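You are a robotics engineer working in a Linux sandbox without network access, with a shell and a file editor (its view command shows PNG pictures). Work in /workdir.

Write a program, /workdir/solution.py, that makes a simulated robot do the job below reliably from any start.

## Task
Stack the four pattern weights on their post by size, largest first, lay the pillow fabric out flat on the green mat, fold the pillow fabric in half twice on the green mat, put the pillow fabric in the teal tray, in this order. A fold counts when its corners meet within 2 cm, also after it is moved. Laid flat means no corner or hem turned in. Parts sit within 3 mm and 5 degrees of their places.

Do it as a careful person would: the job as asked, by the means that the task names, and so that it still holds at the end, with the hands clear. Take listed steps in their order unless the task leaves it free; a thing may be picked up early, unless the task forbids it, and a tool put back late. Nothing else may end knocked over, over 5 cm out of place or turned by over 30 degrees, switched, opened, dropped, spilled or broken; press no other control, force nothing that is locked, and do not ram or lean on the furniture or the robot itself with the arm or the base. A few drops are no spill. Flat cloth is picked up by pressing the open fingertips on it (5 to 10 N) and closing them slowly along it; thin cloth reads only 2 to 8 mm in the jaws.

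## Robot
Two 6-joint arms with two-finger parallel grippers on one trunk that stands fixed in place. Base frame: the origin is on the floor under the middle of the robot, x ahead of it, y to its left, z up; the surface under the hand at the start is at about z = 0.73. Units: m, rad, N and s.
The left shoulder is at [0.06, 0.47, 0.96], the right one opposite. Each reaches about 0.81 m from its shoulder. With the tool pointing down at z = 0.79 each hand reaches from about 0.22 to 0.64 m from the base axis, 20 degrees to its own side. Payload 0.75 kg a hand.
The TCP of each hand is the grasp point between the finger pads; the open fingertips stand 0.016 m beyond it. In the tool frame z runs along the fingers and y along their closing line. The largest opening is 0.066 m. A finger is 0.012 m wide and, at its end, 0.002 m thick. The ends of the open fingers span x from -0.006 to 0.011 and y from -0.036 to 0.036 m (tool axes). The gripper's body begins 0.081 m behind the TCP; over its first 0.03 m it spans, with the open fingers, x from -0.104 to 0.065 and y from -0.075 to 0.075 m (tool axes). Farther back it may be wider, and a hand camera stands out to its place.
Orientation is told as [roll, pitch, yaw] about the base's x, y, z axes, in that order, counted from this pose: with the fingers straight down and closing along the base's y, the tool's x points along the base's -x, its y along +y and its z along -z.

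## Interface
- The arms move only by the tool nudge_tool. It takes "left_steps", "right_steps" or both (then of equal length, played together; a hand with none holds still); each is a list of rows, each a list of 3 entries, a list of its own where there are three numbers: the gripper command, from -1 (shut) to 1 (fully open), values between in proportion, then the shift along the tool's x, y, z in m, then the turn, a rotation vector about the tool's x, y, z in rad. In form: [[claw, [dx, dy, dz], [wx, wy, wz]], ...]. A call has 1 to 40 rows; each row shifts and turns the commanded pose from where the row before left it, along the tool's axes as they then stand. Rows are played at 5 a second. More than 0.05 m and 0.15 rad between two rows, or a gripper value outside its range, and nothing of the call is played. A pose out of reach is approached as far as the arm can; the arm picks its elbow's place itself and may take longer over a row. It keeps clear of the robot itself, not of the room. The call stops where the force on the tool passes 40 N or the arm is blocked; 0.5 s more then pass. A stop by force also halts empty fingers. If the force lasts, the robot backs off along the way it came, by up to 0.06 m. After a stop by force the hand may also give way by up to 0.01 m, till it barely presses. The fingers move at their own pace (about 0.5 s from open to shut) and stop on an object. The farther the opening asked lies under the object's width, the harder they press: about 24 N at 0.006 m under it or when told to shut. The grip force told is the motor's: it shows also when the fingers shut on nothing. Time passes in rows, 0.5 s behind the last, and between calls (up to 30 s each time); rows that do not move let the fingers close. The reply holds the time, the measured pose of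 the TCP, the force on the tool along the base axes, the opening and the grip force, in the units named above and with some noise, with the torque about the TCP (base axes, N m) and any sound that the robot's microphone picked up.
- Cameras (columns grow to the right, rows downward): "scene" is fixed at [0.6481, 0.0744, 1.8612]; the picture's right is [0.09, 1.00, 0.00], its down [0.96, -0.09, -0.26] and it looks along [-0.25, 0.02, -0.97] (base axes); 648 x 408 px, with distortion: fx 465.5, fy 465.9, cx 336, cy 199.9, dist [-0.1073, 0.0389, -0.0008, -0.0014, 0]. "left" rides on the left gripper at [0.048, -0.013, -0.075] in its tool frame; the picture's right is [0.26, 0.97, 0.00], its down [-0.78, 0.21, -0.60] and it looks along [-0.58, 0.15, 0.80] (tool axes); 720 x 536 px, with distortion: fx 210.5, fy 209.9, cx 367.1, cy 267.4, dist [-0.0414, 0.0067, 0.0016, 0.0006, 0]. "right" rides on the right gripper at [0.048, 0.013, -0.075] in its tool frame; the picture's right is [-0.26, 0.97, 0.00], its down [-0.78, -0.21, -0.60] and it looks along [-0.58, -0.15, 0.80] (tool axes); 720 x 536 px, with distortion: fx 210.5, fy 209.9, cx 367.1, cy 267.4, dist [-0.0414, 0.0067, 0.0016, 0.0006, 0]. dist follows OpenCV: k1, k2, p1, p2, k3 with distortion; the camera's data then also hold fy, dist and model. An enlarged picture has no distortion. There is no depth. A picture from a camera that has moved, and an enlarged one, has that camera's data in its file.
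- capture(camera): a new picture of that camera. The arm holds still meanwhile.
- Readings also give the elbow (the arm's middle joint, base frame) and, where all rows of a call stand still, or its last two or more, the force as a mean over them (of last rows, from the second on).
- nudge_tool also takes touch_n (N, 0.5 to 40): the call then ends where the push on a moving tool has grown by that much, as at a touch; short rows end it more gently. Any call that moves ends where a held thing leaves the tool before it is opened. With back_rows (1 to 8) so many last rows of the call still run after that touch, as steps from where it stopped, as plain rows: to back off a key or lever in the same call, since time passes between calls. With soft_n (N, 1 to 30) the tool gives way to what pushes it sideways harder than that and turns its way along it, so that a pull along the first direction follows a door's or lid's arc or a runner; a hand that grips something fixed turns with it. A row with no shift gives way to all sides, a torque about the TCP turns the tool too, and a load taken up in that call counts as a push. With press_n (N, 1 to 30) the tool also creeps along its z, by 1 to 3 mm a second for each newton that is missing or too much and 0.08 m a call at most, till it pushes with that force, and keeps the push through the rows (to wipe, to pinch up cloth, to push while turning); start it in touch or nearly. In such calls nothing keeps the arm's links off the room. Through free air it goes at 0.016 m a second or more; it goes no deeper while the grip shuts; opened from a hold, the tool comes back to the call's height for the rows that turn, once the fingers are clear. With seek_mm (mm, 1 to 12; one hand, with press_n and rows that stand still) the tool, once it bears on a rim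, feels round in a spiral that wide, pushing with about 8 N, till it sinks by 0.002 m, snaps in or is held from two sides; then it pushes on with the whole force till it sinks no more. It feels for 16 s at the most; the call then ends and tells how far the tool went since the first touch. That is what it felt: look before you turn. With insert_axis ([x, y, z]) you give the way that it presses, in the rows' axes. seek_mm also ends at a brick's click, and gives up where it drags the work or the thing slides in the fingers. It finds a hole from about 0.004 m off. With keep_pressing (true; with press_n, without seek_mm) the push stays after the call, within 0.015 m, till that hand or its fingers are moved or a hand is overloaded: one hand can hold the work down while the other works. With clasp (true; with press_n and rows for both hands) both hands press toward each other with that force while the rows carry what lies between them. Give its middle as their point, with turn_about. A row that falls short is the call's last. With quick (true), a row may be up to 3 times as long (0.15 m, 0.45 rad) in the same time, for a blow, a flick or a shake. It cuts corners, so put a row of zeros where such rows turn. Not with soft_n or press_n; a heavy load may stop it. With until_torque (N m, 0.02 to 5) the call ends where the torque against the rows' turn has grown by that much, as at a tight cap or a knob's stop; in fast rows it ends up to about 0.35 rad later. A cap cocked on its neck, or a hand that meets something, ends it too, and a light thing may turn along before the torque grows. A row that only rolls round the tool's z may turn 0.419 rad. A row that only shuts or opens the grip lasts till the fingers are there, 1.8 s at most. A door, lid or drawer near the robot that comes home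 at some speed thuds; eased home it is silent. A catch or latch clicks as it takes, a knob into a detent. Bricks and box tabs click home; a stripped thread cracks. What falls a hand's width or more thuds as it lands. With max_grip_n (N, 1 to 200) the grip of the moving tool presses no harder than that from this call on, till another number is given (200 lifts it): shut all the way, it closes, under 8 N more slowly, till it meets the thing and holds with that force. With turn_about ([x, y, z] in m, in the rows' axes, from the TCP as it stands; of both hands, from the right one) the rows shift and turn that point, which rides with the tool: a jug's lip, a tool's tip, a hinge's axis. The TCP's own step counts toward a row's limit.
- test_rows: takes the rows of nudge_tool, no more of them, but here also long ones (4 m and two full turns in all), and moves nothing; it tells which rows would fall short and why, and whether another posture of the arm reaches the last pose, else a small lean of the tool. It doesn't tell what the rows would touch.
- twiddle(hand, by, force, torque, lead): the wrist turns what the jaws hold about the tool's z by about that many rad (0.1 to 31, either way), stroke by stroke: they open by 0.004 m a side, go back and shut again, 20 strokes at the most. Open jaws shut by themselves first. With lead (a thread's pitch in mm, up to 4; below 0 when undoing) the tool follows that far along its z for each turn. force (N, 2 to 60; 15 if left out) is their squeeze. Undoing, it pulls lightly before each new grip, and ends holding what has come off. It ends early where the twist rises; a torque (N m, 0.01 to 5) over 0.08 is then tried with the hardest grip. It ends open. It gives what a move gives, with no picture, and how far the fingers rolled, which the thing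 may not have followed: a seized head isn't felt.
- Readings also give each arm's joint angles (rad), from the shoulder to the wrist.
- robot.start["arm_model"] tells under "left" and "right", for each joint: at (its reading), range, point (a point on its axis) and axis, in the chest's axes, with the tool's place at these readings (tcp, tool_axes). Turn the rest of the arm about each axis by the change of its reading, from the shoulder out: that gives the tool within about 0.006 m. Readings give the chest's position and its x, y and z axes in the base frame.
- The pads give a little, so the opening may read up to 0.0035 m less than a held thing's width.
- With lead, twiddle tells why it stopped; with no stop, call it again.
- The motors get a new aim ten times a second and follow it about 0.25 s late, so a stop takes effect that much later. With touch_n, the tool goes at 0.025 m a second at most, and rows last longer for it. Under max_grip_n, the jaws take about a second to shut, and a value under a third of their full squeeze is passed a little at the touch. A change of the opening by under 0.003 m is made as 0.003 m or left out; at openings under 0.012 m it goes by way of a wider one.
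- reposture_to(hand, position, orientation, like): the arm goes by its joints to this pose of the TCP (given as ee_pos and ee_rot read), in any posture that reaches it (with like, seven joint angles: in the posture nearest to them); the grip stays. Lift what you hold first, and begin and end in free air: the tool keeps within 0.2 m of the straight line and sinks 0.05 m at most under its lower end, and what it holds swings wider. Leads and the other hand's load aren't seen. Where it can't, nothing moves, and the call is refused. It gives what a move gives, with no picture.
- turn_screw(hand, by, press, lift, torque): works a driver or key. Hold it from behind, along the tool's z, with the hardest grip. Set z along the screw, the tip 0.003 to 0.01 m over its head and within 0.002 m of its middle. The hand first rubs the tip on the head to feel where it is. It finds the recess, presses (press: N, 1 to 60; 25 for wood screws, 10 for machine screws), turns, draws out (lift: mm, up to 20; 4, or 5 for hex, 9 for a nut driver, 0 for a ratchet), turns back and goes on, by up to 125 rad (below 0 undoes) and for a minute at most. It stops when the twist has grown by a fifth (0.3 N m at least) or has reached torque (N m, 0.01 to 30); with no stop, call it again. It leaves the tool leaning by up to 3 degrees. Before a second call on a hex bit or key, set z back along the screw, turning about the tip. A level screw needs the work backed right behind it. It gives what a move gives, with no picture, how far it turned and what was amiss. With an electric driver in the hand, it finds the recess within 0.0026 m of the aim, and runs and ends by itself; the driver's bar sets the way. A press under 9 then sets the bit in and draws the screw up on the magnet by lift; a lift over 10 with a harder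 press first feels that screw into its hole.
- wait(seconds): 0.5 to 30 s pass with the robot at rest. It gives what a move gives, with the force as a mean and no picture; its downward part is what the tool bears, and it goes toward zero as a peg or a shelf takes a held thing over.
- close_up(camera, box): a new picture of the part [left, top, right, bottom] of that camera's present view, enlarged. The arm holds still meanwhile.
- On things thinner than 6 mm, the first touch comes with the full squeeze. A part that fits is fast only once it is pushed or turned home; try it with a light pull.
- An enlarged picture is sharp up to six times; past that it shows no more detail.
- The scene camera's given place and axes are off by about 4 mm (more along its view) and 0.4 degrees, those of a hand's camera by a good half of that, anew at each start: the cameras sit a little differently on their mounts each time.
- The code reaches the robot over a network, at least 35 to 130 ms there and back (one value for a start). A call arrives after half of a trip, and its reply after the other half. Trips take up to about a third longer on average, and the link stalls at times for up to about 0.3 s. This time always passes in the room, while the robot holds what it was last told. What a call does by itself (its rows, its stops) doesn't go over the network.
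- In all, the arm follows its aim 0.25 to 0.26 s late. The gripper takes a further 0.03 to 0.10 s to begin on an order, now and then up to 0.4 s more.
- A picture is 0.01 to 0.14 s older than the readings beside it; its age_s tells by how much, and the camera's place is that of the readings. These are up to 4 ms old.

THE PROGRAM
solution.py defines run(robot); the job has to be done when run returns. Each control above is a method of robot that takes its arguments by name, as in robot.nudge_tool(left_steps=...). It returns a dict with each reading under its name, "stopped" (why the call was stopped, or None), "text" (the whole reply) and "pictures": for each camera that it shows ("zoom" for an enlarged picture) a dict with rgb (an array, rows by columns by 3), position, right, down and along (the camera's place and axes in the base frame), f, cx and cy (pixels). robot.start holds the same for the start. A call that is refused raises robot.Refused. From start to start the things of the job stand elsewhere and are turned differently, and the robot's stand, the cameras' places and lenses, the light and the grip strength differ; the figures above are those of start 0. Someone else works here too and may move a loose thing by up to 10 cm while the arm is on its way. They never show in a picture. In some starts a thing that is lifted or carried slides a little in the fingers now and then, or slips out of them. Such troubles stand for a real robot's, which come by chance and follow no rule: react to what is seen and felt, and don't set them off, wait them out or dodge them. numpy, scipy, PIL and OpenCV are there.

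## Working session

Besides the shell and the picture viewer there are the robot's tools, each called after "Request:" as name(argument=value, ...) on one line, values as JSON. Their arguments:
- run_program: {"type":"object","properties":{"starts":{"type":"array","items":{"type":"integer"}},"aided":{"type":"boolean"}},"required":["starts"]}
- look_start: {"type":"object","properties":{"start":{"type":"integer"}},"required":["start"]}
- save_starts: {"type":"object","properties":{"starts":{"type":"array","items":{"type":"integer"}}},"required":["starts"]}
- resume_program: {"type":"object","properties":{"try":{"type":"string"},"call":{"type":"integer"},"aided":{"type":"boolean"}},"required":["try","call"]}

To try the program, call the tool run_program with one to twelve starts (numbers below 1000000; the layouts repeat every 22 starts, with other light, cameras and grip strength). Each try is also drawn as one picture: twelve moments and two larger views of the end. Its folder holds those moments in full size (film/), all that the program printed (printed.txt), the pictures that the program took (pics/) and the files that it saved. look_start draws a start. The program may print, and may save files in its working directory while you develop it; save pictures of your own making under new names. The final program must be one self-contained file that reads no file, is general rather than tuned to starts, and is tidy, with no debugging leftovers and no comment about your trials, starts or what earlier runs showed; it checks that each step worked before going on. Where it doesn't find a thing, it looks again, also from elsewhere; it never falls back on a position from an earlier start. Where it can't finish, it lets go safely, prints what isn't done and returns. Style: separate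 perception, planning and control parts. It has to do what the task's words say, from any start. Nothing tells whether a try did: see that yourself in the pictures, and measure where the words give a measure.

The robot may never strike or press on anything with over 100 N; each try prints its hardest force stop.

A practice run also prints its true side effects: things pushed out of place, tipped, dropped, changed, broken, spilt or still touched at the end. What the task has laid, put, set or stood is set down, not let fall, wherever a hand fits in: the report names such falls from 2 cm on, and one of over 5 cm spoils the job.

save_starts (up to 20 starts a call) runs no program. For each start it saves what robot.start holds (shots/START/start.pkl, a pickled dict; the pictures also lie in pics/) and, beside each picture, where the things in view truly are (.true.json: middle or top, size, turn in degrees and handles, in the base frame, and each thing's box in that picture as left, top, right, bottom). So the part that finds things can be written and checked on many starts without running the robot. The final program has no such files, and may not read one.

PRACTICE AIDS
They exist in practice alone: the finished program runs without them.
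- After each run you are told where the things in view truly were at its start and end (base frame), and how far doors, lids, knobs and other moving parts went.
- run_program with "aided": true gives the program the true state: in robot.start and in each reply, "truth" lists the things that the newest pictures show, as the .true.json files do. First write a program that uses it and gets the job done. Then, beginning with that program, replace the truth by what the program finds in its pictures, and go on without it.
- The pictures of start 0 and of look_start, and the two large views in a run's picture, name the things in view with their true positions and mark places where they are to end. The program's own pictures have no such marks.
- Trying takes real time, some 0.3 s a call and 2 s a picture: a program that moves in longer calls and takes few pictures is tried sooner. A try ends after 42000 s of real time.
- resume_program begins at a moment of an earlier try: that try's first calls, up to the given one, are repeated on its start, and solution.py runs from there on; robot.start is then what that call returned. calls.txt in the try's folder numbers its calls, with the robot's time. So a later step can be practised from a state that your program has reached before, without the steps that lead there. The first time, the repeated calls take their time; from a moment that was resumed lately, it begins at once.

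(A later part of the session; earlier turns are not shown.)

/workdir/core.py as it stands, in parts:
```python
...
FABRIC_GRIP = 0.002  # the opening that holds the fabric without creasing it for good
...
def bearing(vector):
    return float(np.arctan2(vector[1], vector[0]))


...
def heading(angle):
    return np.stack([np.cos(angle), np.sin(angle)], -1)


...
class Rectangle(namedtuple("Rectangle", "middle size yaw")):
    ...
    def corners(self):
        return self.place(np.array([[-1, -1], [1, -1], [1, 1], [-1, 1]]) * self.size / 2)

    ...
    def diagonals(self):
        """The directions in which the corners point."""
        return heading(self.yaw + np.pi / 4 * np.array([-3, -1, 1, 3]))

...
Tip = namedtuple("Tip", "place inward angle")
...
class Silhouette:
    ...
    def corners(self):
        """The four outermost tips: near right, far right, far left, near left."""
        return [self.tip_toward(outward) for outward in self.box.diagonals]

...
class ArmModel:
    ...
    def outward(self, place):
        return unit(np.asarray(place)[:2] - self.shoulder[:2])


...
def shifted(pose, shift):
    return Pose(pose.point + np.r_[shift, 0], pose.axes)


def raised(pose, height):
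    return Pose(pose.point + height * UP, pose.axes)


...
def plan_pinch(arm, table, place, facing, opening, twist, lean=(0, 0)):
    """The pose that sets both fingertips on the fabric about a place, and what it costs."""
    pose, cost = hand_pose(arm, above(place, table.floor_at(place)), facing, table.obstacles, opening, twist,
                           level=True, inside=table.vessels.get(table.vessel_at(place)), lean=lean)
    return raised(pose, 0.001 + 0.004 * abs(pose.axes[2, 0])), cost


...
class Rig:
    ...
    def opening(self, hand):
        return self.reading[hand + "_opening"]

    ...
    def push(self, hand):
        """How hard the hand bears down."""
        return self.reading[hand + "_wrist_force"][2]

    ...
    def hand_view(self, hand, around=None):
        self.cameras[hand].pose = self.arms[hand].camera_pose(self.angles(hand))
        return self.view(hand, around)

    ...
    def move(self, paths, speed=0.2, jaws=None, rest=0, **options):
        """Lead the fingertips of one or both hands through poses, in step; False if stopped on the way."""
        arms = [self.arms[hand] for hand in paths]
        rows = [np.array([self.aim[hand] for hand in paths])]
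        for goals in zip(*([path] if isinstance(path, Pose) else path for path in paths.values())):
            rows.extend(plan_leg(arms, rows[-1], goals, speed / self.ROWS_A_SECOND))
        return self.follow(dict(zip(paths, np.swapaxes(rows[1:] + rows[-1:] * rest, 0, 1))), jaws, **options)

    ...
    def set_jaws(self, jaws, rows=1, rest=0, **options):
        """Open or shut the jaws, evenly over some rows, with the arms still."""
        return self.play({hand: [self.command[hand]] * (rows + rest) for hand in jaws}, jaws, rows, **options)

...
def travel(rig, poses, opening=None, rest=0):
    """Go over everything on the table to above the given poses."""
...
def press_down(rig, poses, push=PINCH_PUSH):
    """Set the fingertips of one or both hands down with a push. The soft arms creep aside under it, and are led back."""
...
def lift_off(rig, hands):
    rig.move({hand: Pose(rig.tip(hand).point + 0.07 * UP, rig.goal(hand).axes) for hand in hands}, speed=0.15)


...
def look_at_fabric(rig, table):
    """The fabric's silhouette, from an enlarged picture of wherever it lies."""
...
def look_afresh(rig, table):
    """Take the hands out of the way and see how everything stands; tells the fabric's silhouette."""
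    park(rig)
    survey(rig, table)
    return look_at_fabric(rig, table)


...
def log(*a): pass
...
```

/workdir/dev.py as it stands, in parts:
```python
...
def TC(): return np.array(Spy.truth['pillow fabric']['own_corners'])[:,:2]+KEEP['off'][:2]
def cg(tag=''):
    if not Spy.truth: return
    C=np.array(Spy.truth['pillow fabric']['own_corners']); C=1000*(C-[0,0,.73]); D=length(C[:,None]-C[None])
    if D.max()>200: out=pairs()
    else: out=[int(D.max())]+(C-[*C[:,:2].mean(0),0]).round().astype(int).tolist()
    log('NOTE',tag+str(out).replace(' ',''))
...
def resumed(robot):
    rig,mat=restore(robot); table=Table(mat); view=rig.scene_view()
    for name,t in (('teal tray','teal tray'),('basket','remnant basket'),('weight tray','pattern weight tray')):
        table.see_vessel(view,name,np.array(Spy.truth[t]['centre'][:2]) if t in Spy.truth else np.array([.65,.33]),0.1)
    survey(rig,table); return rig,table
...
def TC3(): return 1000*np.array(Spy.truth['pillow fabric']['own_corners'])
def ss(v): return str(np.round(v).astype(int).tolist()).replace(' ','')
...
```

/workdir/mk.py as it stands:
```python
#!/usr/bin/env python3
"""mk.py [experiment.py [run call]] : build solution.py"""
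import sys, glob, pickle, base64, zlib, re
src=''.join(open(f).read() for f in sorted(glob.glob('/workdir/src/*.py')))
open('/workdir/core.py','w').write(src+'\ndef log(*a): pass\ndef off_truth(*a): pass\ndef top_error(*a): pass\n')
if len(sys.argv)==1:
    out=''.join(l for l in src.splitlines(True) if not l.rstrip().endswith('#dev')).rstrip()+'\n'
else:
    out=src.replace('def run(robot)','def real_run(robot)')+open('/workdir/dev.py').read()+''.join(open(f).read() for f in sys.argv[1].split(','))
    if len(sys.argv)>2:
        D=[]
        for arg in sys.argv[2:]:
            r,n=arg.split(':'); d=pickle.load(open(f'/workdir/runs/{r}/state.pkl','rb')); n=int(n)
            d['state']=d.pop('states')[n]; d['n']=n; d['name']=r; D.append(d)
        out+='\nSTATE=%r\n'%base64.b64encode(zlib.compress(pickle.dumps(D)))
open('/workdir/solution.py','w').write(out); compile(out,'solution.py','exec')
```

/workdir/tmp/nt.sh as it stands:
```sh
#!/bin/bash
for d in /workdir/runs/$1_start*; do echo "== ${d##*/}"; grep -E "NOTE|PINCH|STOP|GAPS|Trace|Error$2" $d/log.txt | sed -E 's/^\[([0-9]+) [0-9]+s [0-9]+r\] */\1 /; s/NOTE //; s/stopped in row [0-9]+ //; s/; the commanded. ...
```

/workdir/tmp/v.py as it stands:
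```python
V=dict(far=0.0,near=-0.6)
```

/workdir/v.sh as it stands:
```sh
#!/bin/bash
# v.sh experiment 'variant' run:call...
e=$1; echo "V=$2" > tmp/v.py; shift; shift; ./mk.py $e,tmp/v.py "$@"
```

```bash
cd /workdir; ls e*.py | tr '\n' ' '; ls runs/034*; grep -n -A22 "def main" runs/034_start8/solution.py 2>/dev/null | head -50; tmp/nt.sh 034; tmp/nt.sh 077; tmp/nt.sh 066; sed -n 1,45p src/00_head.py
```

```text
e1.py e10.py e11.py e12.py e13.py e14.py e15.py e16.py e17.py e18.py e19.py e2.py e20.py e21.py e22.py e23.py e24.py e25.py e26.py e27.py e28.py e29.py e3.py e30.py e31.py e32.py e33.py e34.py e35.py e36.py e37.py e38.py e39.py e4.py e40.py e41.py e42.py e43.py e44.py e45.py e46.py e47.py e5.py e6.py e7.py e8.py e9.py ed.py calls.txt
film
film.png
log.txt
pics
printed.txt
solution.py
state.pkl
views.pkl
1955:def main(robot):
1956-    rig,table=resumed(robot)
1957-    for v in V:
1958-        seen=look_at_fabric(rig,table); cg(); C=seen.hem(-1)
1959-        for hand in HANDS:
1960-            way = unit(C[OTHER[hand]].place - C[hand].place); ahead = SIDE[hand] * leftward(way)
1961-            try_scoop(rig,table,hand,seen.nearest(C[hand].place+0.04*ahead),way,*v)
1962-        park(rig)
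1963-V=[(18,.003,.25,1),(18,.003,.065,1),(18,.002,.045,0),(18,.005,.11,1)]
1964-
1965-STATE=b'eJzVWndYFMm2JwygmJVFTOuoGBcQcEQwbKGstsrFhPgURWihYQYn0fQIqKsYkaXVVRtR14wB1A2mNbEURsyLqGBEzLoqQVTWwPNWd3UPQ1Lvfe993339x1DdderUr06oOqcO8bJkX0cz4Qnivue6sVbRDEkzQtMmmtHp9VQYN4KVMVQsw43PsjAzY/rKXV1cbdVUOBNMUcF6XXRf+URXF3dP1z5OfI+HZ28nuZuLq6ciyEhE6xiByNVNIdC4ejnJnfm/7iJNDK2KZoLDdXQohbnxZL0Fol5VSBgdHWXgafjhbpiLm8BTotPpKa1KGyGg9PDA3yJoFVoILU3g6uKGv0fqVFpGTmoj1BS/CjcePc+slxfmyf94KTwxZnd+WZ5uXsLqPHpLq1NP0cUImN0UbniwO6Zxd1N4BdnSqghlFUEpervj1fdyEzi5uvc2ocKSEmTTS5hWkphCIqoqKjcXLAR34bdPVSKjsMSliCwlomqSwh9rERXuqCYrhN/Tg2fnrpBk5eaiUPQxkRV+6eVpXF6lqDwFuAp3VyypXgh4qJKKZuRISipGpdNi0K6ibsW/Xr29vCRCMlaAwevMqCrXICdxrW7VP0hfg4I41pzhCDPxYRuYGDIXxHUjwKU3FR0+ugwjwO7EPr6ntpcQoHR80yl+uS+pSmKkJkzM7qrn1uVpHAHmalMWj7zTj4AhiLQ0/QPFNq1u2XjEmdX8s4YAhRgBAS/3Eh6KbVbD0IUhcP70u8QvdjMqG2D9wdHPFnx9kGIbmto8R4DfHoYMTOzzD7Z5TbtHvYfw3OJEphrF2ErtE76xaDicANetHW/3bL3RKCYCFI2TOaxgMgggro8AFa03ZE47vQ+Nsh2gT823pVgTj8D8jnWJXzds9DwCXFljYeg8pAEByvR9389aZoaAmzoGpr71YdRQ+xIbJJB8gSMBSiTODU0dBAtFidBEznpnogK9JPlmNTxFXJ4oeijpAD4KFx6KbV7Tb4QxlQIQRW78QrGNqriRifBb1OJKJtJvXtOhML5r+7yQpY0gwMXrgiJMZi/v8jT2SsUrE/GXIzAIERol4BqDrNPEzTDDbCw/At4osV588HA2kv/ZrHnNtasotnFVf8P0rT3uPWvr42zSKDoQr9CczEO6rXQ7nlYgLxHRGWEaZVNVdNXpqnbXoKMo1oqhDYySn4g/iGRaUkNxbIMYil8gj5nhWOtQSsvQombv8iIY/ZyA+chji9ftIcATLEuKlUWrpotUB0RxVDb2z+ENvQ3FWsaRMRyRNUjcFWSMSs1wvmasbbhOxxuEPng65vF4UrfXx5ZOIsBfDYcdntwbUAaEUOnC2qlJOoKS60mGoWitHEPllK7CoJsWAjEBbyYLEyI2WMWU0l0g+HmPc+NxslYmDdGqKaWCyBoXL6BS9vY1U3pgFBKfJzxV7FUJxVcaKkxl0NQB42pj3okNJlKqBiNd2puMjX8Phl20hlSrP4filiDA72ug2IqVYtL491C0YFTauDpA3MDaI2CesG2H1QCxSUn/Jj+x1qRhCoL6YhCN9Cq1WhcjDyen0KpQafoHkqdffqxO8kmeg4bxu2vkbIq1CdXRWoqu9LK7yPHLfh+CHJ03vG5v0Fxb7/uXX7xOVTF9cE7QqXO17ieBbRHurgT4s18Y30TdeErc/Zjfwr3Gox0fbwxogLiL8k4omD0BnmIRsA10Mdrg6vAevb3ZMedhCBIpkufMF8sQT7x9U/+n6Cm2vlpFRQu7L4J4CfMRhV4/gqYorVxDon3CEq0Cu24B3uwJuFqybtGZJZ0XpvLIt6Cl8Mfs9Lu8qr1FexM5N8B6lDM0Gccpg4Vh16Ul5htBIjkgmUl8cwbykUQaAU7zhIM3CyYUkGXKt0VVMxX5Y2O5JgUK19Pfo9V/h/gLNhso8T8hhQXSfg8W4cOxLoeR9jBR+5SBYuvpVaGMgUa7O84C0O5KCc16xiOCtdcaNPo4F94EKBeNQc2oSJrHyTYMpqlQnTYa7dqhDLeCY60ESo610YZhkhVoM13A+ZhP4RK4MVw3X3NfywWcMpq1CmPi9BQ/xCLck0tchHstWfP+3IgRI4Z/RI/w42vGcFMSfRx+etRu+5OheWC8177T0zIvg+1x2d37Lq8AHOpmrWjs4rTSwM+mjDGdazYa7dhtFntoajFc6Jl3UqM4DaWjRxgtC0Pm/YnBj/mZXbKh3S/E3el2RUCriD/gPTcX4qlJtQ7FAHWPPrHbRZtqvguscJCNa+ycCwszG6/ttbkIjzYP5whv+qYQBrIWobHozSCeRBahcehN+eE8ei4gIf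FvNLZkhBhFK7XMaYXn7BYWdGuIZewRWP/txoi9f6UCZ5+2z+55DIfZhw8uti4ZV3X5VhpdGKVG5ypNhqlI1LAiI6jgaORbe5Dz/7T1PmtJR0zh/FaZ+y2y8LVM4AySvKtaSd0ieD764NcLnl0H1+ZED+He5MJlTaZ77Py29At1Nzsyg1nhkAOQ1Pb1+bsIfEgvzfWbEg+/SHdOVKt741s+BUN+L6u4EnsG9kkcGPIw5x74Mt11n7T02OtuiDphQeDljONQUPy9p8LUytWEd+QoSVe85qaV4jAPa07/O9YV1lxkf6zHz2lu9I02M0n3rdB/ZYclhqgZouYCAeke4Noj3Qd8oea28NvNpnPK7X4OFn45otZkfJT+xUoLfH3oxg8VF8CcZJ8k9eOdoLM133r5hUo7O/Zo2pYROTC9Rc5310qKgDp2+lYnHxZ8kdLs+DGvnoD1xdtP+fY5A1oeuGRWYHH/C5U2sDT0fJDvPaDgzeXYCbCH97+M/wdKS8dJWBWlGdj6JK0JxmP4E+Mqrz8LUsxCS7/aUb60CJ2t1z6mODL+S03ztoB2ylPLywngX9HIOjbLCuVtbd6e6tEG7f6lDXZFNdyzEh30NMpCKOlEz6qn+25Z90U/Et5iQziKYYVtzoA1yYNQCsEqjqbtmlR7EI+P7U13Dnn+NMYMcbgRPyx8RjD1Kb5jxobsCDtOeJunnHqfG51XBy1CqecTJmPc8YuYj4ECO+H4I2CaeOjV3l0V4We6j7V/+WDJDzRKXFceWZV9by46w/3M+y5PtcLdFzusHPNHfw8CHA9ckLDiNoqaLnuP2JJ2NAB35zZTyP4azqKEsCB30UV9P8TmUKfNa2PWiN18Lmy7jQC7eY7+XQhwvkGs5ZBbQWiRMjJWZYytaqZIsMQU5fP6V5IdeqxGi6iWL9aRYFVd46dHwwKrDPNULQponw2dfW553x4EvDA9Vt1RaSuOtt32j57zUMxRcPXPHRfWzyegf3oP1wB3EnfPFUfDJBzOEaD4o8vQJ9u/Rmu0jlarwnAamYgflH8xoWKUdun1hL05M1Feu3vpSdkcHTJhKPxVoYiP0enUwaYpqCQPAgR3cI5xW3qSAPFi/CowM2bL4uwESDIJL2G81C2hhEaUBmU6crFImTl/McoHYfsnl1YUZCLdH+/Yvf3ed6a5edd2j9ZccSLAhEON0x8VHUBf5k282vy5Go1S8kL+hoq0xnz+g/0rskklRKN7wErn2vijc2GjNlTt3bU7Vx3d2WbKm0m7ogh44w03JHrONaTzP7Y2W1s4DXfnS/aW5yxkisj3wMMz7ewe4O7b31w+TrbwJuDl075B50NLUW5g+euBp03eit2IkeFNBerOmTl//61TBDgqfOiIVuhQucKazgFMXQtewzcgBHjBIzOU/0uu9ZnR4EWUYUmHlf5oqXzK03gcAf84mee5cIKvONqev605wo8WfWe8yc4Gl7Spx9+mEZCWfMxotJEd8Aolt4rsJJlvzbu1rbzbzntARXaulIrEiYA6yZ2krFfo1vG7YlRB5Y0OjBKFK3SzMWumjvrtZW3IDOgIs6ZoWkfjBAMHITXPUgd8lmb52CuSHYpnwMRWI9fvskoA7ZqWLdu+fxG0vr+WPTE7Fdw7NvvI822b4M+NiCaOMzfDeWMyU/x+Dev/96yWk4liA0zVWU1uc4qGnV/YDjwzzQP+Xc/iRf65r+DEhdFPbKae+ba+XRtfbcgUOIzKuNe7vxrIzs7oPV49CnaYOljROt4ADRHhFU47/aHH8tjDecUzgDrjpa5PnBJ8mxjwLnbRINBuY6PbM4aOgFv6umUUHoyC7R+2PfT4uhqMWDponWbCi8xPh0fSKtWbtu79yAUCzR8/H9v/ciL8MeXQ8hNgFNzfMmpnlnUStNZ1zxvYeTnskNvqug8XD5Y5r82jsnUZwzoqkCOPhl9HTnrRbigDWU0h2aN5V5hXagmHD4gCPbNGThvqsyfzh8udrUbZ60Azt99SHFtFgIYxTrvOzx0Fbx2yPqtxGQc2ON4/UfKeBEkOv4x6nhQIOjzo6luW5wQ3FAcdCFw7GCRkeoZf8Q6B81Id23/1wQrcS9zZspHNZDgp5+URx8G2QixlkJLFukMxm+bpfj9a54MdPmOtTh++DEYmrH+kYnDSVssoX8uFwrihaVzo3I/BxbDvtBlOF/Wn4dGMOa3sO6WBjCf674o7nYGThjQ5+EFWBPK/Xz372MBceP/sK/Liu/mg5bJg1nlWLozSX1rQVsyxFnKsbCpF6QXrs+RvBmrObIHxNhWShKcFIDCs352Ri1Ng7TglapQMoozwBtiiH2Cbn1qIV6VHp1woqSZplNoqZ1ZNbpXxNVNbn3rSFsEtRFQJHGupCw//hEzNdgjpD8B/Q6oFl2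qVRsVwfk7mrExPUVM5X9TQkPRU/tyMjEUOz2NSfRaTpSkmYVzkEvRTDSxVi2x8LbAO5WkodE8ceA2gdKvjzbeZECfu+aApboi6MQh1R4biBqXamJnFy5JX2eAJeG3Z0BSKkVGw/33VoiRfx/EOf46D85p1nBO3e7bekBmDoqtjf/fZt1mBdq1Bx88UnXtfWx0nld9g395ER6t0k/zyqXCtU1cdx9tCvE3KaiodIAKS8xfqruNkCNcu3Qm4r1pBp2YdJ+1wdtNz3YNrr+NI0q+zjlPGF66K1xPwEq5cVZ5T3mbS7atxxeVS0SdFvFWqWcfZIcSpDgS4E/n4avifKEh5JVw0Dai1jnNcJILn/ZeU+UXaI8EPsOEP69rqOGCmVL4x3sqV8YeefULddRyxYFZZ0MmylEpoddVxgCR7wEmy5yTZ16jjpAVbo8iEqaOOY5R+nXWcMr4M5JuNxC9cjQ4yFb9UxzEu+40YfQOxoFVbHWdH9+y4bfsbEPDOhoCfkCxN5O/C60ouYIiWk8JVMylnDLRWTk7RGRg5o6TkfNjcNVo+Xa4Lx7ZrI6i+E5ElNii2pzDn/5zPf3RZycBfrms0pDbMJAb537/VdP+XbzX1N6aGdw0/AebCSdP9j5wHFeVNbqSMLMFHiZtSIWyuHlUPyG/RAZn91mP/xqv5sKF5QPCrX18A1W7a/uOW1eCj99W1d9C7f5fBDrKT+eC/3BuWH+maCsAc9TatbA0I6zBxAGOTChL2JafsLi+WDkgpXqk54wJhPocT9cy7TNAcB/J1FvG/epxHUVVx6oaQz+NsdqveTHJlHtw47oexG0peQHaytu/+Cd/D+EZTV2Wi9wvvG5jPTM4DY7M7rVN2jAfM7qdh669Gw9YTXrQ9p54HYt2XtEj8WGw8LCxJlUa4BnGpOas1xuq6953b6ziyDMS0pKxvn8qBG9ucaX64gZn35XdvYr1vpcKksgDH5nbl4KVsTbjjy414DcPr5lfcL2r8m4Ay0PR+gUcz21w4jCzcubyrmfef/fckJRUtADM8y1ql5L8B8sdP2r8dPxXg2AjZGBn2OajvZvF3m0owQ7hang/Fq03xijMESP34XQ8/B7U6v6Zrd/x36uIwWDhu6cESz9GwNn4IaiQZE42hoi0Qb0bK4cYmit/JMFqFPGYpZ3DhWHMt57tMKs3aurp7Bgv/OeTJGUiXfwLY35Is'
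== 034_start8
149 [[-8,2,3],[12,-13,2]]|155 STOP (left hand): the force on the tool passed its limit at 52 N (the readings are from after the stop)|157 l 18 0.003 0.25 1 F 15.6 3.5 z 1.3 0.8 o 2.1 [40. 40.]|161 open[[-7,2,3],[14,-1,7]]|168 STOP (right hand): the force on the tool passed its limit at 40 N (the readings are from after the stop)|170 r 18 0.003 0.25 1 F 16.1 6.0 z 1.6 1.3 o 2.1 [48. 41.]|174 open[[-1,2,3],[14,-3,6]]|179 [[-1,1,3],[14,-3,6]]|186 l 18 0.003 0.065 1 F 18.0 11.8 z 1.2 1.5 o 2.3 [56. 56.]|189 open[[-2,2,4],[14,-4,9]]|196 STOP (right hand): LT|198 r 18 0.003 0.065 1 F 16.4 9.1 z 1.7 1.8 o 1.8 [44.  2.]|202 open[[0,8,5],[14,-3,9]]|207 [[0,8,3],[14,-3,9]]|214 l 18 0.002 0.045 0 F 17.2 11.5 z 0.7 1.6 o 2.1 [57. 51.]|217 open[[-4,6,4],[15,-3,14]]|226 r 18 0.002 0.045 0 F 17.0 13.3 z 1.0 1.7 o 2.3 [46. 46.]|229 open[[-2,15,5],[16,-3,8]]|233 [[-3,9,5],[16,-3,8]]|239 STOP (left hand): the force on the tool passed its limit at 52 N (the readings are from after the stop)|241 l 18 0.005 0.11 1 F 20.8 4.9 z 2.8 1.3 o 2.3 [46. 46.]|245 open[[-3,9,5],[17,0,7]]|254 r 18 0.005 0.11 1 F 16.8 9.1 z 2.5 1.8 o 2.8 [55. 22.]|257 open[[-3,9,6],[17,0,6]]|
== 077_start9
349 {l:(11,0.0,66,21)}|363 [10,-11,2] [14,-6,0] [17,-4,-8]3.5/3.1 [14,-3,-14]3.5/3.1 [22,7,-9]|363 hang[36,[16,0,12],[13,3,34],[-13,-6,17],[-15,3,10]]|366 down[21,[8,-5,2],[-10,-3,2],[-5,-2,1],[7,10,1]]|371 F2[21,[8,-5,1],[-10,-4,2],[-5,0,1],[6,10,1]]|
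== 066_start8
114 GAPS [424, 308, 435, 298, 544, 508]|114 oooo 12 12|114 FLAT 141|114 GAPS [424, 308, 435, 298, 544, 508]|126 GAPS [427, 308, 433, 308, 530, 529]|137 GAPS [427, 311, 433, 310, 535, 525]|148 GAPS [431, 308, 435, 309, 533, 530]|155 Pl0.0083|155 Pr0.0023|156 STOP (left hand): LT|160 [[2,-12,25],[11,-11,28]]|162 Pl0.0023|162 Pr0.0023|163 [[-1,9,1],[-5,-9,2]]|165 Pl0.0023|165 Pr0.0021|171 FOLD[[-1,9,1],[-5,-10,2]]|171 size 7.0 21.0 1.016|184 SW[[9,2,1],[-10,4,2]]|190 Pl0.0083|190 Pr0.0087|192 [29,[7,-7,13],[5,2,37],[-6,0,12],[-6,5,10]]|194 Pl0.003|194 Pr0.0035|195 [21,[6,-6,1],[-12,-3,2],[0,2,1],[6,8,1]]|197 Pl0.0035|197 Pr0.0032|203 FOLD[19,[6,-6,1],[-12,-2,3],[0,0,1],[5,8,1]]|203 size 14.0 2.0 1.013|209 Pl0.0035|218 FOLD[40,[10,4,5],[-3,14,7],[-13,-25,5],[6,8,5]]|218 size 14.0 32.0 1.105|218 in 2|218 DONE 307|
"""Stack the pattern weights on their post, then spread, fold and put away the pillow fabric.

Parts, in order: geometry, perception (pictures to places), planning (places to
hand poses), control (hand poses to robot calls) and the job that ties them up.

All places are told in the base frame as pinned to the cutting mat: its inch grid
is the target against which the scene camera and both arms are calibrated.
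"""
import re
from collections import namedtuple
from itertools import product

import cv2
import numpy as np
from scipy import ndimage
from scipy.interpolate import interp1d
from scipy.optimize import least_squares
from scipy.spatial.transform import Rotation

STEPS = ("stack the weights on their post", "lay the fabric out flat", "fold it in half twice", "put it in the teal tray")
FABRIC_ROUNDS = 8
HANDS = ("left", "right")
OTHER = {"left": "right", "right": "left"}
SIDE = {"left": 1.0, "right": -1.0}
TABLE_Z = 0.73
GRID_PITCH = 0.0254
MAT_SIZE = np.array([0.42, 0.52])
FULL_OPENING = 0.066
FINGERTIP = np.array([0.003, 0.0, 0.0155])  # from the TCP, in tool axes
FABRIC_SIZE = np.array([0.31, 0.435])
WEIGHT_DIAMETERS = (0.058, 0.050, 0.042, 0.034)
WEIGHT_THICKNESS = 0.014
WEIGHT_HOLE = 0.011
WEIGHT_UNDER_TIPS = 0.0025  # how far a held weight stands out below the fingertips
POST_BASE_DIAMETER = 0.09
POST_BASE_HEIGHT = 0.012
POST_HEIGHT = 0.084
TRAVEL_HEIGHT = 0.125
PINCH_PUSH = 9.0
FABRIC_GRIP = 0.002  # the opening that holds the fabric without creasing it for good
AIR_GRIP = 0.0008  # the opening that holds a single corner
FOUR_PLIES = 0.0029  # the least that the jaws then read with four plies between them
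STROKING_JAWS = 0.006
PLEAT_WIDTH = 0.048  # how much of a hem a pinch gathers
HEM_SPAN = 0.35  # between two hands that hold a long hem taut by its gathered ends
```

```bash
cd /workdir; cat > e48.py <<'E'
def tug(rig,table,w,push,ix,iy,ang,lift,dx,dy,p2):
    h='right'; w,ix,iy,lift,dx,dy=np.array([w,ix,iy,lift,dx,dy])/1000
    B=TC3(); c=TC()[1]; place=c+[-ix,iy]
    pose,cost=plan_pinch(rig.arms[h],table,place,heading(ang),w,0.0)
    travel(rig,{h:pose},w); press_down(rig,{h:pose},push); F=rig.push(h)
    rig.set_jaws({h:FABRIC_GRIP},rows=5)
    rig.move({h:raised(pose,lift)},speed=0.05,rest=1); rig.hand_view(h); log('NOTE F',round(F),'o',rig.opening(h),'up'+ss(TC3()-B))
    end=shifted(pose,np.array([dx,dy]))
    rig.move({h:[raised(end,lift),raised(end,0.006)]},speed=0.04,rest=1); rig.hand_view(h); log('NOTE dn'+ss(TC3()-B))
    if p2: press_down(rig,{h:end},p2)
    rig.set_jaws({h:w},rows=6); lift_off(rig,[h]); rig.hand_view(h); log('NOTE end'+ss(TC3()-B)); cg()
def main(robot):
    rig,table=resumed(robot); cg()
    for v in V: log('NOTE',ss(v)); tug(rig,table,*v)
    look_afresh(rig,table)
E
./v.sh e48.py "[(36,6,35,20,1.57,25,15,0,5),(36,6,35,35,0.0,25,0,-10,5),(36,6,35,20,1.57,25,-10,0,5),(30,6,35,35,0.78,20,10,0,0)]" 077_start9:371
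```

```text
(no output)
```

Request:
resume_program(try="077_start9", call=371, aided=true)

```text
start 9: the program ran to its end; ended at 595 s after 57 calls; force stops 0; side effects: none; picture: runs/085_start9/film.png
truly, at the start (base frame, m): weight post middle [0.588, -0.411, 0.772], turned -172.0 degrees; large pattern weight middle [0.381, -0.424, 0.744], turned 70.0 degrees; medium pattern weight middle [0.339, -0.336, 0.744], turned -109.0 degrees; small pattern weight middle [0.313, -0.41, 0.744], turned -109.0 degrees; tiny pattern weight middle [0.429, -0.358, 0.744], turned -109.0 degrees; pillow fabric middle [0.633, 0.353, 0.753], its own corners [[0.741, 0.412, 0.745], [0.577, 0.468, 0.739], [0.514, 0.306, 0.739], [0.706, 0.242, 0.747]], 27% lying open; green mat top [0.475, -0.025, 0.73], turned 90.0 degrees; fabric tray top [0.367, 0.395, 0.734], turned -91.0 degrees; pattern weight tray middle [0.37, -0.387, 0.736], turned -109.0 degrees
truly, at the end (base frame, m): weight post middle [0.588, -0.411, 0.772], turned -172.0 degrees; large pattern weight middle [0.381, -0.424, 0.744], turned 70.0 degrees; medium pattern weight middle [0.339, -0.336, 0.744], turned -109.0 degrees; small pattern weight middle [0.313, -0.41, 0.744], turned -109.0 degrees; tiny pattern weight middle [0.429, -0.358, 0.744], turned -109.0 degrees; pillow fabric middle [0.391, 0.041, 0.737], its own corners [[0.493, -0.047, 0.731], [0.477, -0.057, 0.731], [0.48, -0.038, 0.731], [0.489, -0.026, 0.731]], 26% lying open; green mat top [0.475, -0.025, 0.73], turned 90.0 degrees; fabric tray top [0.367, 0.395, 0.734], turned -91.0 degrees; teal tray middle [0.367, 0.395, 0.75], turned -91.0 degrees; pattern weight tray middle [0.37, -0.387, 0.736],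 turned -109.0 degrees
```

```bash
cd /workdir; tmp/nt.sh 085
```

```text
== 085_start9
373 [21,[8,-5,1],[-10,-4,2],[-5,0,1],[6,10,1]]|373 [36,6,35,20,2,25,15,0,5]|379 F 5 o 0.002 up[[3,2,0],[3,2,0],[2,3,0],[2,4,0]]|381 dn[[3,2,0],[3,2,0],[2,3,0],[2,4,0]]|386 end[[-3,-3,0],[-2,-4,0],[-3,-2,0],[-3,-2,0]]|386 [21,[8,-6,1],[-9,-6,2],[-5,0,1],[6,10,1]]|386 [36,6,35,35,0,25,0,-10,5]|391 STOP (right hand): LT|393 F 6 o 0.0023 up[[-1,-8,0],[-23,-6,-1],[0,-5,0],[1,-4,0]]|396 dn[[3,-10,0],[-22,-16,-1],[3,-7,0],[4,-6,0]]|400 end[[9,-1,0],[-2,-16,-1],[9,2,0],[9,3,0]]|400 [43,[11,-4,1],[-17,-18,1],[-2,6,1],[9,16,1]]|400 [36,6,35,20,2,25,-10,0,5]|406 F 6 o 0.002 up[[17,8,0],[17,6,0],[16,7,0],[15,8,0]]|408 dn[[17,8,0],[17,6,0],[16,7,0],[15,8,0]]|412 end[[16,11,0],[24,13,0],[16,11,0],[14,12,0]]|412 [37,[9,-4,1],[-11,-17,1],[-4,5,1],[5,17,1]]|412 [30,6,35,35,1,20,10,0,0]|418 F 4 o 0.002 up[[4,-4,0],[-14,-2,0],[4,-3,0],[5,-3,0]]|420 dn[[10,-2,0],[-4,2,0],[10,-2,0],[10,-1,0]]|423 end[[7,0,0],[11,3,0],[7,0,0],[7,0,0]]|423 [33,[8,-5,1],[-8,-15,1],[-5,4,1],[4,16,1]]|
```

```bash
cd /workdir; grep -l "squeeze" e*.py | tr '\n' ' '; for n in $(seq 40 80); do d=$(ls -d runs/0${n}_* | head -1); if grep -q "def squeeze\|def nip" $d/solution.py; then echo -n "$n "; fi; done; echo; cat e36.py | head -60
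```

```text
e40.py 70 71 
def again(rig,table,tag):
    park(rig); seen=look_at_fabric(rig,table); cg(tag); return seen
def crease_ends(seen,mates,hint):
    places = np.array([corner.place for corner in seen.corners()])[np.array(mates)]
    middle = places.mean((0, 1))
    along = heading(np.angle(-np.prod((places - middle) @ [1, 1j], axis=1).sum()) / 2 + np.pi / 2); along*=np.sign(along@hint)
    line = [place for place in middle + np.arange(-0.3, 0.3, 0.001)[:, None] * along if seen.depth(place) > 0]
    return {"left": line[-1], "right": line[0]},along
def fold(rig,table,seen,mates,hint,insets,leans,w,push,d,end,Ts,bias=(0,0)):
    ends,along=crease_ends(seen,mates,hint); opening=dict(zip(HANDS,w))
    plans={h:plan_pinch(rig.arms[h],table,ends[h]-SIDE[h]*i*along-b*leftward(along),along*np.sign(along@rig.arms[h].outward(ends[h])),opening[h],0.0,-SIDE[h]*l*along) for h,i,l,b in zip(HANDS,insets,leans,bias)}
    log('NOTE cost',[round(float(c),2) for p,c in plans.values()]); grips={h:p for h,(p,c) in plans.items()}
    travel(rig,grips,0.048); rig.set_jaws(opening); [press_down(rig,{h:grips[h]},p) for h,p in zip(HANDS,push)] if isinstance(push,tuple) else press_down(rig,grips,push)
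    rig.set_jaws(dict.fromkeys(HANDS,FABRIC_GRIP),rows=6)
    rig.move({hand: raised(grip, 0.04) for hand, grip in grips.items()}, speed=0.1)
    for h in HANDS: log('PINCHED', h, rig.opening(h))
    goal=Rectangle(np.array(end),None,0.); way=-1
    crease = grips["left"].point - grips["right"].point; a=wrapped(goal.yaw - bearing(-leftward(crease[:2]))); swing = turn(a * UP); m0=(grips['left'].point+grips['right'].point)/2
    rig.move({h:raised(grips[h],d+0.03) for h in HANDS},speed=0.12)
    if abs(a)>0.4:
        m1=goal.place((d+0.08,0))
        rig.move({h:[Pose(above(m0[:2]+s*(m1-m0[:2]),d+0.03)+turn(s*a*UP)@(grips[h].point-m0),turn(s*a*UP)@grips[h].axes) for s in np.linspace(0,1,7)[1:]] for h in HANDS},speed=0.15)
    for k,T in enumerate(Ts):
        def at(short,height,tilt=1):
            mid=above(goal.place((-way*short,T.get('side',0)*(0.17-short))),height)
            R=turn(-way*T.get('yaw',0)*UP)@turn((tilt*T.get('tilt',0),0,0))
            return {h:Pose(mid+R@[0,SIDE[h]*(length(crease)-0.002+T.get('span',0))/2,0]+(max(w)-opening[h])/2*np.array([0,0,1] if tilt else [way,0,0]),R@swing@grips[h].axes) for h in HANDS}
        def go(S,**kw): rig.move({h:[s[h] for s in S] for h in HANDS},**kw)
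        g=T.get('drag',0.08)
        go([at(d+g+0.015,d+0.025)],speed=0.2,rest=2)
        if not k: cg('hang'); rig.hand_view('left'); rig.hand_view('right')
        go([at(d+g,d),at(d+g-0.07,d-0.02),at(g+0.02,0.08),at(g-0.03,0.02,0),at(0.,0.008,0)],speed=T.get('speed',0.12),rest=1); cg('down')
    unscoop(rig,HANDS,way*goal.axes[:,0],0.03)
def main(robot):
    rig,table=resumed(robot); log('NOTE',V); seen=look_at_fabric(rig,table)
    if seen.area>0.1:
        for _ in range(2):
            gaps(); line=max(seen.DIAGONALS,key=seen.shortfall)
            if seen.shortfall(line)<0.009: break
            stroke(rig,table,plan_stretch(seen,line)); park(rig); seen=look_at_fabric(rig,table)
        shift=np.array([0.43,-0.05])-seen.middle
        if length(shift)>0.012:
            stroke(rig,table,{h:(c.place+0.045*c.inward,shift) for h,c in seen.hem(-1).items()}); park(rig); seen=look_at_fabric(rig,table); gaps()
        fold(rig,table,seen,((3,0),(2,1)),(-1,0),(0.025,0.03),(0.5,0.0),(0.048,0.048),11.,0.205,(0.32,-0.025),[{}]); seen=again(rig,table,'F1')
    if seen.box.size[1]>0.27:
        paths = {hand: [] for hand in HANDS}; s=V.get('turn',-1)
        for (index, stage), hand in product(enumerate(stages(seen.box, Rectangle(np.array([0.45,-0.01]),None,1.45*s))), HANDS):
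            place = stage.place((0.03*s*SIDE[hand]*0, SIDE[hand] * (0.115 + 0.0004 * index)))
            pose, c = hand_pose(rig.arms[hand], above(place, 0.002), heading(stage.yaw - 0.75*s - 0.75 * SIDE[hand]), table.obstacles, STROKING_JAWS, lean=0.3 * rig.arms[hand].outward(place))
            paths[hand].append(raised(pose, 0.005 * length(pose.axes[2, :2])))
        swivel(rig,paths,STROKING_JAWS); seen=again(rig,table,'SW')
    if 'F2' in V:
        fold(rig,table,seen,((0,1),(3,2)),(0,1),end=(0.34,-0.01),**V['F2']); seen=again(rig,table,'F2')
```

```bash
cd /workdir; cat e40.py; tmp/nt.sh 070; tmp/nt.sh 071; grep -h "^V=" runs/070*/solution.py runs/071*/solution.py | cut -c1-300; tmp/nt.sh 067; tmp/nt.sh 068
```

```text
def both(rig): [rig.hand_view(h) for h in HANDS]
def rigid(grips,yaw0,stations,shrink=0.99):
    mid=(grips['left'].point+grips['right'].point)/2; out={h:[] for h in HANDS}
    for place,height,yaw,tilt in stations:
        R=turn(yaw*UP)@turn(np.array([0,-tilt,0]))@turn(-yaw0*UP)
        for h in HANDS: out[h].append(Pose(above(np.array(place),height)+shrink*R@(grips[h].point-mid),R@grips[h].axes))
    return out
def squeeze(rig,table,corners,depth,push,opening=FULL_OPENING):
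    plan=lambda h,c: plan_pinch(rig.arms[h],table,c.place+depth[h]*c.inward,c.inward,opening,0.0,V.get('lean',0.)*c.inward)[0]
    grips={h:plan(h,c) for h,c in corners.items()}
    travel(rig,grips,opening)
    rig.move({h:raised(g,0.04) for h,g in grips.items()},rest=1)
    corners={h:tip_near(rig.hand_view(h),c)[0] for h,c in corners.items()}
    grips={h:plan(h,c) for h,c in corners.items()}
    press_down(rig,grips,push)
    rig.set_jaws(dict.fromkeys(HANDS,V.get('grip',FABRIC_GRIP)),rows=7)
    rig.move({h:raised(g,0.025) for h,g in grips.items()},speed=0.06,rest=1)
    for h in HANDS: log('PINCHED',h,rig.opening(h))
    both(rig); return grips,corners
def main(robot):
    rig,table=resumed(robot); log('NOTE',V); seen=look_at_fabric(rig,table); cg('start')
    depth=dict(zip(HANDS,V.get('depth',(0.027,0.027))))
    grips,corners=squeeze(rig,table,seen.hem(-1),depth,V.get('push',9.))
    if rig.opening('right')<0.0028: log('NOTE thin')
    cg('sq'); yaw0=bearing(-leftward((grips['left'].point-grips['right'].point)[:2])); m=(grips['left'].point+grips['right'].point)[:2]/2; y=0.0
    rig.move(rigid(grips,yaw0,[(m+[0.03,0],0.08,yaw0,0),((m[0]+0.1,m[1]),0.2,yaw0,0),((m[0]+0.1,y),0.33,0,0),((0.30,y),0.32,0,0)]),speed=0.15,rest=2); cg('hang')
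    if np.sort(np.array(Spy.truth['pillow fabric']['own_corners'])[:,2])[2]<0.99: return
    rig.move(rigid(grips,yaw0,[((0.31,y),0.29,0,0),((0.38,y),0.26,0,0),((0.5,y),0.14,0,0.2),((0.58,y),0.08,0,0.45)]),speed=0.12,rest=1); cg('out')
    C=np.array(Spy.truth['pillow fabric']['own_corners'])+KEEP['off']; low=np.argsort(C[:,2])[:2]; B=C[low,:2].mean(0)
    end=B+(m-corners['right'].place)@turn(-yaw0*UP)[:2,:2].T
    rig.move(rigid(grips,yaw0,[(end+[0.17,0],0.115,0,0.3),(end+[0.1,0],0.11,0,0.),(end+[0.045,0],0.06,0,0)]),speed=0.1,rest=1); both(rig); cg('back')
    for z in (0.03,V.get('z',0.012)):
        C=np.array(Spy.truth['pillow fabric']['own_corners'])+KEEP['off']; B=C[low,:2].mean(0)
        end=B+(m-corners['right'].place)@turn(-yaw0*UP)[:2,:2].T-[0.005,0]
        rig.move(rigid(grips,yaw0,[(end,z,0,0)]),speed=0.06,rest=1); cg('down')
    both(rig)
    rig.set_jaws(dict.fromkeys(HANDS,V.get('open',0.06)),rows=5); both(rig); cg('open')
    lift_off(rig,HANDS); park(rig); look_at_fabric(rig,table); cg('F2')
== 070_start7
171 {}|173 start[[16,3,1],[-14,1,2]]|181 Pl0.0029|181 Pr0.0027|183 sq[[10,8,9],[-15,-1,2]]|184 hang[[-7,-9,308],[-61,1,125]]|185 out[[168,26,65],[71,-92,13]]|186 STOP (right hand): LT|189 back[[-126,84,27],[105,-59,3]]|192 down[[-111,105,37],[106,-59,3]]|193 down[[-110,99,26],[106,-59,3]]|198 open[[109,-143,6],[68,-85,1]]|202 F2[[109,-143,6],[68,-85,1]]|
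== 071_start7
171 {'depth': (0.027, 0.043), 'push': 16.0}|173 start[[16,3,1],[-14,1,2]]|183 Pl0.0025|183 Pr0.0034|185 sq[[-20,-1,34],[-17,0,2]]|186 hang[[-9,-3,89],[-21,6,329]]|187 out[195,[-96,2,1],[-56,-12,4],[62,8,71],[90,2,60]]|188 STOP (left hand): the force on the tool passed its limit at 40 N (the readings are from after the stop) (hand on the other arm)|190 back[167,[-77,-3,1],[-37,-16,5],[44,13,94],[69,6,83]]|193 down[48,[-28,3,1],[12,-11,5],[-2,6,38],[18,1,15]]|194 down[42,[-25,5,1],[15,-10,5],[-6,5,16],[17,0,2]]|199 open[42,[-24,9,1],[14,-11,5],[-8,1,13],[18,2,2]]|203 F2[43,[-25,10,1],[13,-10,5],[-4,-4,15],[17,3,2]]|
V=dict()
V=dict(depth=(0.027,0.043),push=16.)
== 067_start8
205 {'flap': 0.018}|213 STOP (left hand): LT|215 Pl0.0053|218 [17,[6,-4,1],[-6,8,4],[-4,-6,1],[2,1,1]]|221 [14,[7,0,38],[-6,2,31],[-3,-1,40],[2,0,32]]|223 [20,[7,0,6],[-6,9,8],[-5,-11,6],[3,3,5]]|236 END[16,[7,0,5],[-8,5,8],[-3,-6,5],[3,2,5]]|
== 068_start8
205 {'flap': -0.005, 'end': 0.185, 'out': 0.025, 'open': 0.05}|214 Pl0.0039|217 [19,[6,-5,1],[-11,3,4],[0,-3,1],[5,5,1]]|219 [20,[9,4,5],[-8,4,14],[-5,-12,1],[4,4,6]]|221 [18,[8,-1,5],[-8,6,8],[-5,-10,6],[5,6,5]]|230 END[18,[8,-1,5],[-8,6,8],[-5,-10,6],[5,6,5]]|
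```

```bash
cd /workdir; cat > e49.py <<'E'
def nip(rig,table,h,corner,depth,push,w,ang,shut,lift):
    way=heading(bearing(corner.inward)+ang); depth,w,shut,lift=np.array([depth,w,shut,lift])/1000
    pose,cost=plan_pinch(rig.arms[h],table,corner.place+depth*corner.inward,way*np.sign(way@rig.arms[h].outward(corner.place)),w,0.0)
    travel(rig,{h:pose},w); press_down(rig,{h:pose},push); rig.hand_view(h); cg('c%.2f p'%cost)
    rig.set_jaws({h:shut},rows=7); rig.hand_view(h); cg('o%.1f'%(1000*rig.opening(h)))
    if lift: rig.move({h:raised(pose,lift)},speed=0.05)
    rig.set_jaws({h:0.03},rows=4); lift_off(rig,[h]); rig.hand_view(h); cg('end')
def main(robot):
    rig,table=resumed(robot); cg(); seen=look_at_fabric(rig,table)
    for v in V:
        log('NOTE',str(v).replace(' ','')); nip(rig,table,v[0],Tip(seen.box.corners[1],-seen.box.diagonals[1],0),*v[1:]); seen=look_afresh(rig,table); cg()
E
tail -n3 runs/078*/log.txt | cut -c1-80;  tail -n3 runs/079*/log.txt | cut -c1-80; ls -d runs/078* runs/079*; grep -n "def diagonals" -A4 src/*.py
./v.sh e49.py "[('left',33,9,66,0.,2,4),('right',33,9,66,0.,2,0),('left',45,9,66,0.,2,4)]" 077_start9:371
```

```text
[193 276s 152r]    seen 0.035 Rectangle(middle=array([0.3836, 0.0172]), size=arr
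[193 276s 152r] NOTE F2[36,[18,-11,1],[1,-6,2],[-10,2,1],[-8,15,1]]
[193 276s 152r] end
[378 516s 201r]    seen 0.0355 Rectangle(middle=array([0.3893, 0.032 ]), size=ar
[378 516s 201r] NOTE F2[32,[19,-6,3],[-4,-4,4],[-6,0,2],[-9,10,0]]
[378 516s 201r] end
runs/078_start7
runs/079_start9
src/00_head.py:127:    def diagonals(self):
src/00_head.py-128-        """The directions in which the corners point."""
src/00_head.py-129-        return heading(self.yaw + np.pi / 4 * np.array([-3, -1, 1, 3]))
src/00_head.py-130-
src/00_head.py-131-    def grown(self, margin):
```

Request:
resume_program(try="077_start9", call=371, aided=true)

```text
start 9: the program ran to its end; ended at 579 s after 54 calls; force stops 0; side effects: none; picture: runs/086_start9/film.png
truly, at the start (base frame, m): weight post middle [0.588, -0.411, 0.772], turned -172.0 degrees; large pattern weight middle [0.381, -0.424, 0.744], turned 70.0 degrees; medium pattern weight middle [0.339, -0.336, 0.744], turned -109.0 degrees; small pattern weight middle [0.313, -0.41, 0.744], turned -109.0 degrees; tiny pattern weight middle [0.429, -0.358, 0.744], turned -109.0 degrees; pillow fabric middle [0.633, 0.353, 0.753], its own corners [[0.741, 0.412, 0.745], [0.577, 0.468, 0.739], [0.514, 0.306, 0.739], [0.706, 0.242, 0.747]], 27% lying open; green mat top [0.475, -0.025, 0.73], turned 90.0 degrees; fabric tray top [0.367, 0.395, 0.734], turned -91.0 degrees; pattern weight tray middle [0.37, -0.387, 0.736], turned -109.0 degrees
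truly, at the end (base frame, m): weight post middle [0.588, -0.411, 0.772], turned -172.0 degrees; large pattern weight middle [0.381, -0.424, 0.744], turned 70.0 degrees; medium pattern weight middle [0.339, -0.336, 0.744], turned -109.0 degrees; small pattern weight middle [0.313, -0.41, 0.744], turned -109.0 degrees; tiny pattern weight middle [0.429, -0.358, 0.744], turned -109.0 degrees; pillow fabric middle [0.387, 0.02, 0.738], its own corners [[0.473, -0.076, 0.756], [0.456, -0.066, 0.757], [0.464, -0.067, 0.737], [0.467, -0.068, 0.74]], 24% lying open; green mat top [0.475, -0.025, 0.73], turned 90.0 degrees; fabric tray top [0.367, 0.395, 0.734], turned -91.0 degrees; teal tray middle [0.367, 0.395, 0.75], turned -91.0 degrees; pattern weight tray middle [0.37, -0.387, 0.736], turned -109.0 degrees
```

```bash
cd /workdir; tmp/nt.sh 086; R=0.2 python3 tmp/hv.py 086 4 9:371-500
```

```text
== 086_start9
373 [21,[8,-5,1],[-10,-4,2],[-5,0,1],[6,10,1]]|375 ('left',33,9,66,0.0,2,4)|382 c0.06 p[21,[8,-6,2],[-9,-4,3],[-5,-1,1],[6,11,1]]|384 o3.5[21,[9,-7,15],[-8,5,18],[-3,3,10],[2,0,7]]|388 end[17,[7,-8,14],[-6,0,11],[-4,3,7],[2,4,3]]|392 [17,[7,-8,14],[-6,0,11],[-4,3,7],[2,4,3]]|392 ('right',33,9,66,0.0,2,0)|399 c0.00 p[16,[7,-8,10],[-6,0,8],[-3,3,4],[3,6,2]]|401 o5.1[23,[12,-7,12],[-6,2,25],[-6,5,11],[0,0,7]]|404 end[19,[6,-8,16],[-6,-3,11],[-2,5,5],[2,5,3]]|408 [19,[6,-8,16],[-6,-3,11],[-2,5,5],[2,5,3]]|408 ('left',45,9,66,0.0,2,4)|415 c0.06 p[19,[6,-8,16],[-7,-3,9],[-2,5,4],[3,5,2]]|417 o5.1[27,[5,-12,33],[-12,9,36],[3,2,18],[5,2,22]]|421 end[22,[8,-7,26],[-9,3,27],[-1,2,7],[2,1,10]]|425 [22,[8,-7,26],[-9,3,27],[-1,2,7],[2,1,10]]|
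```

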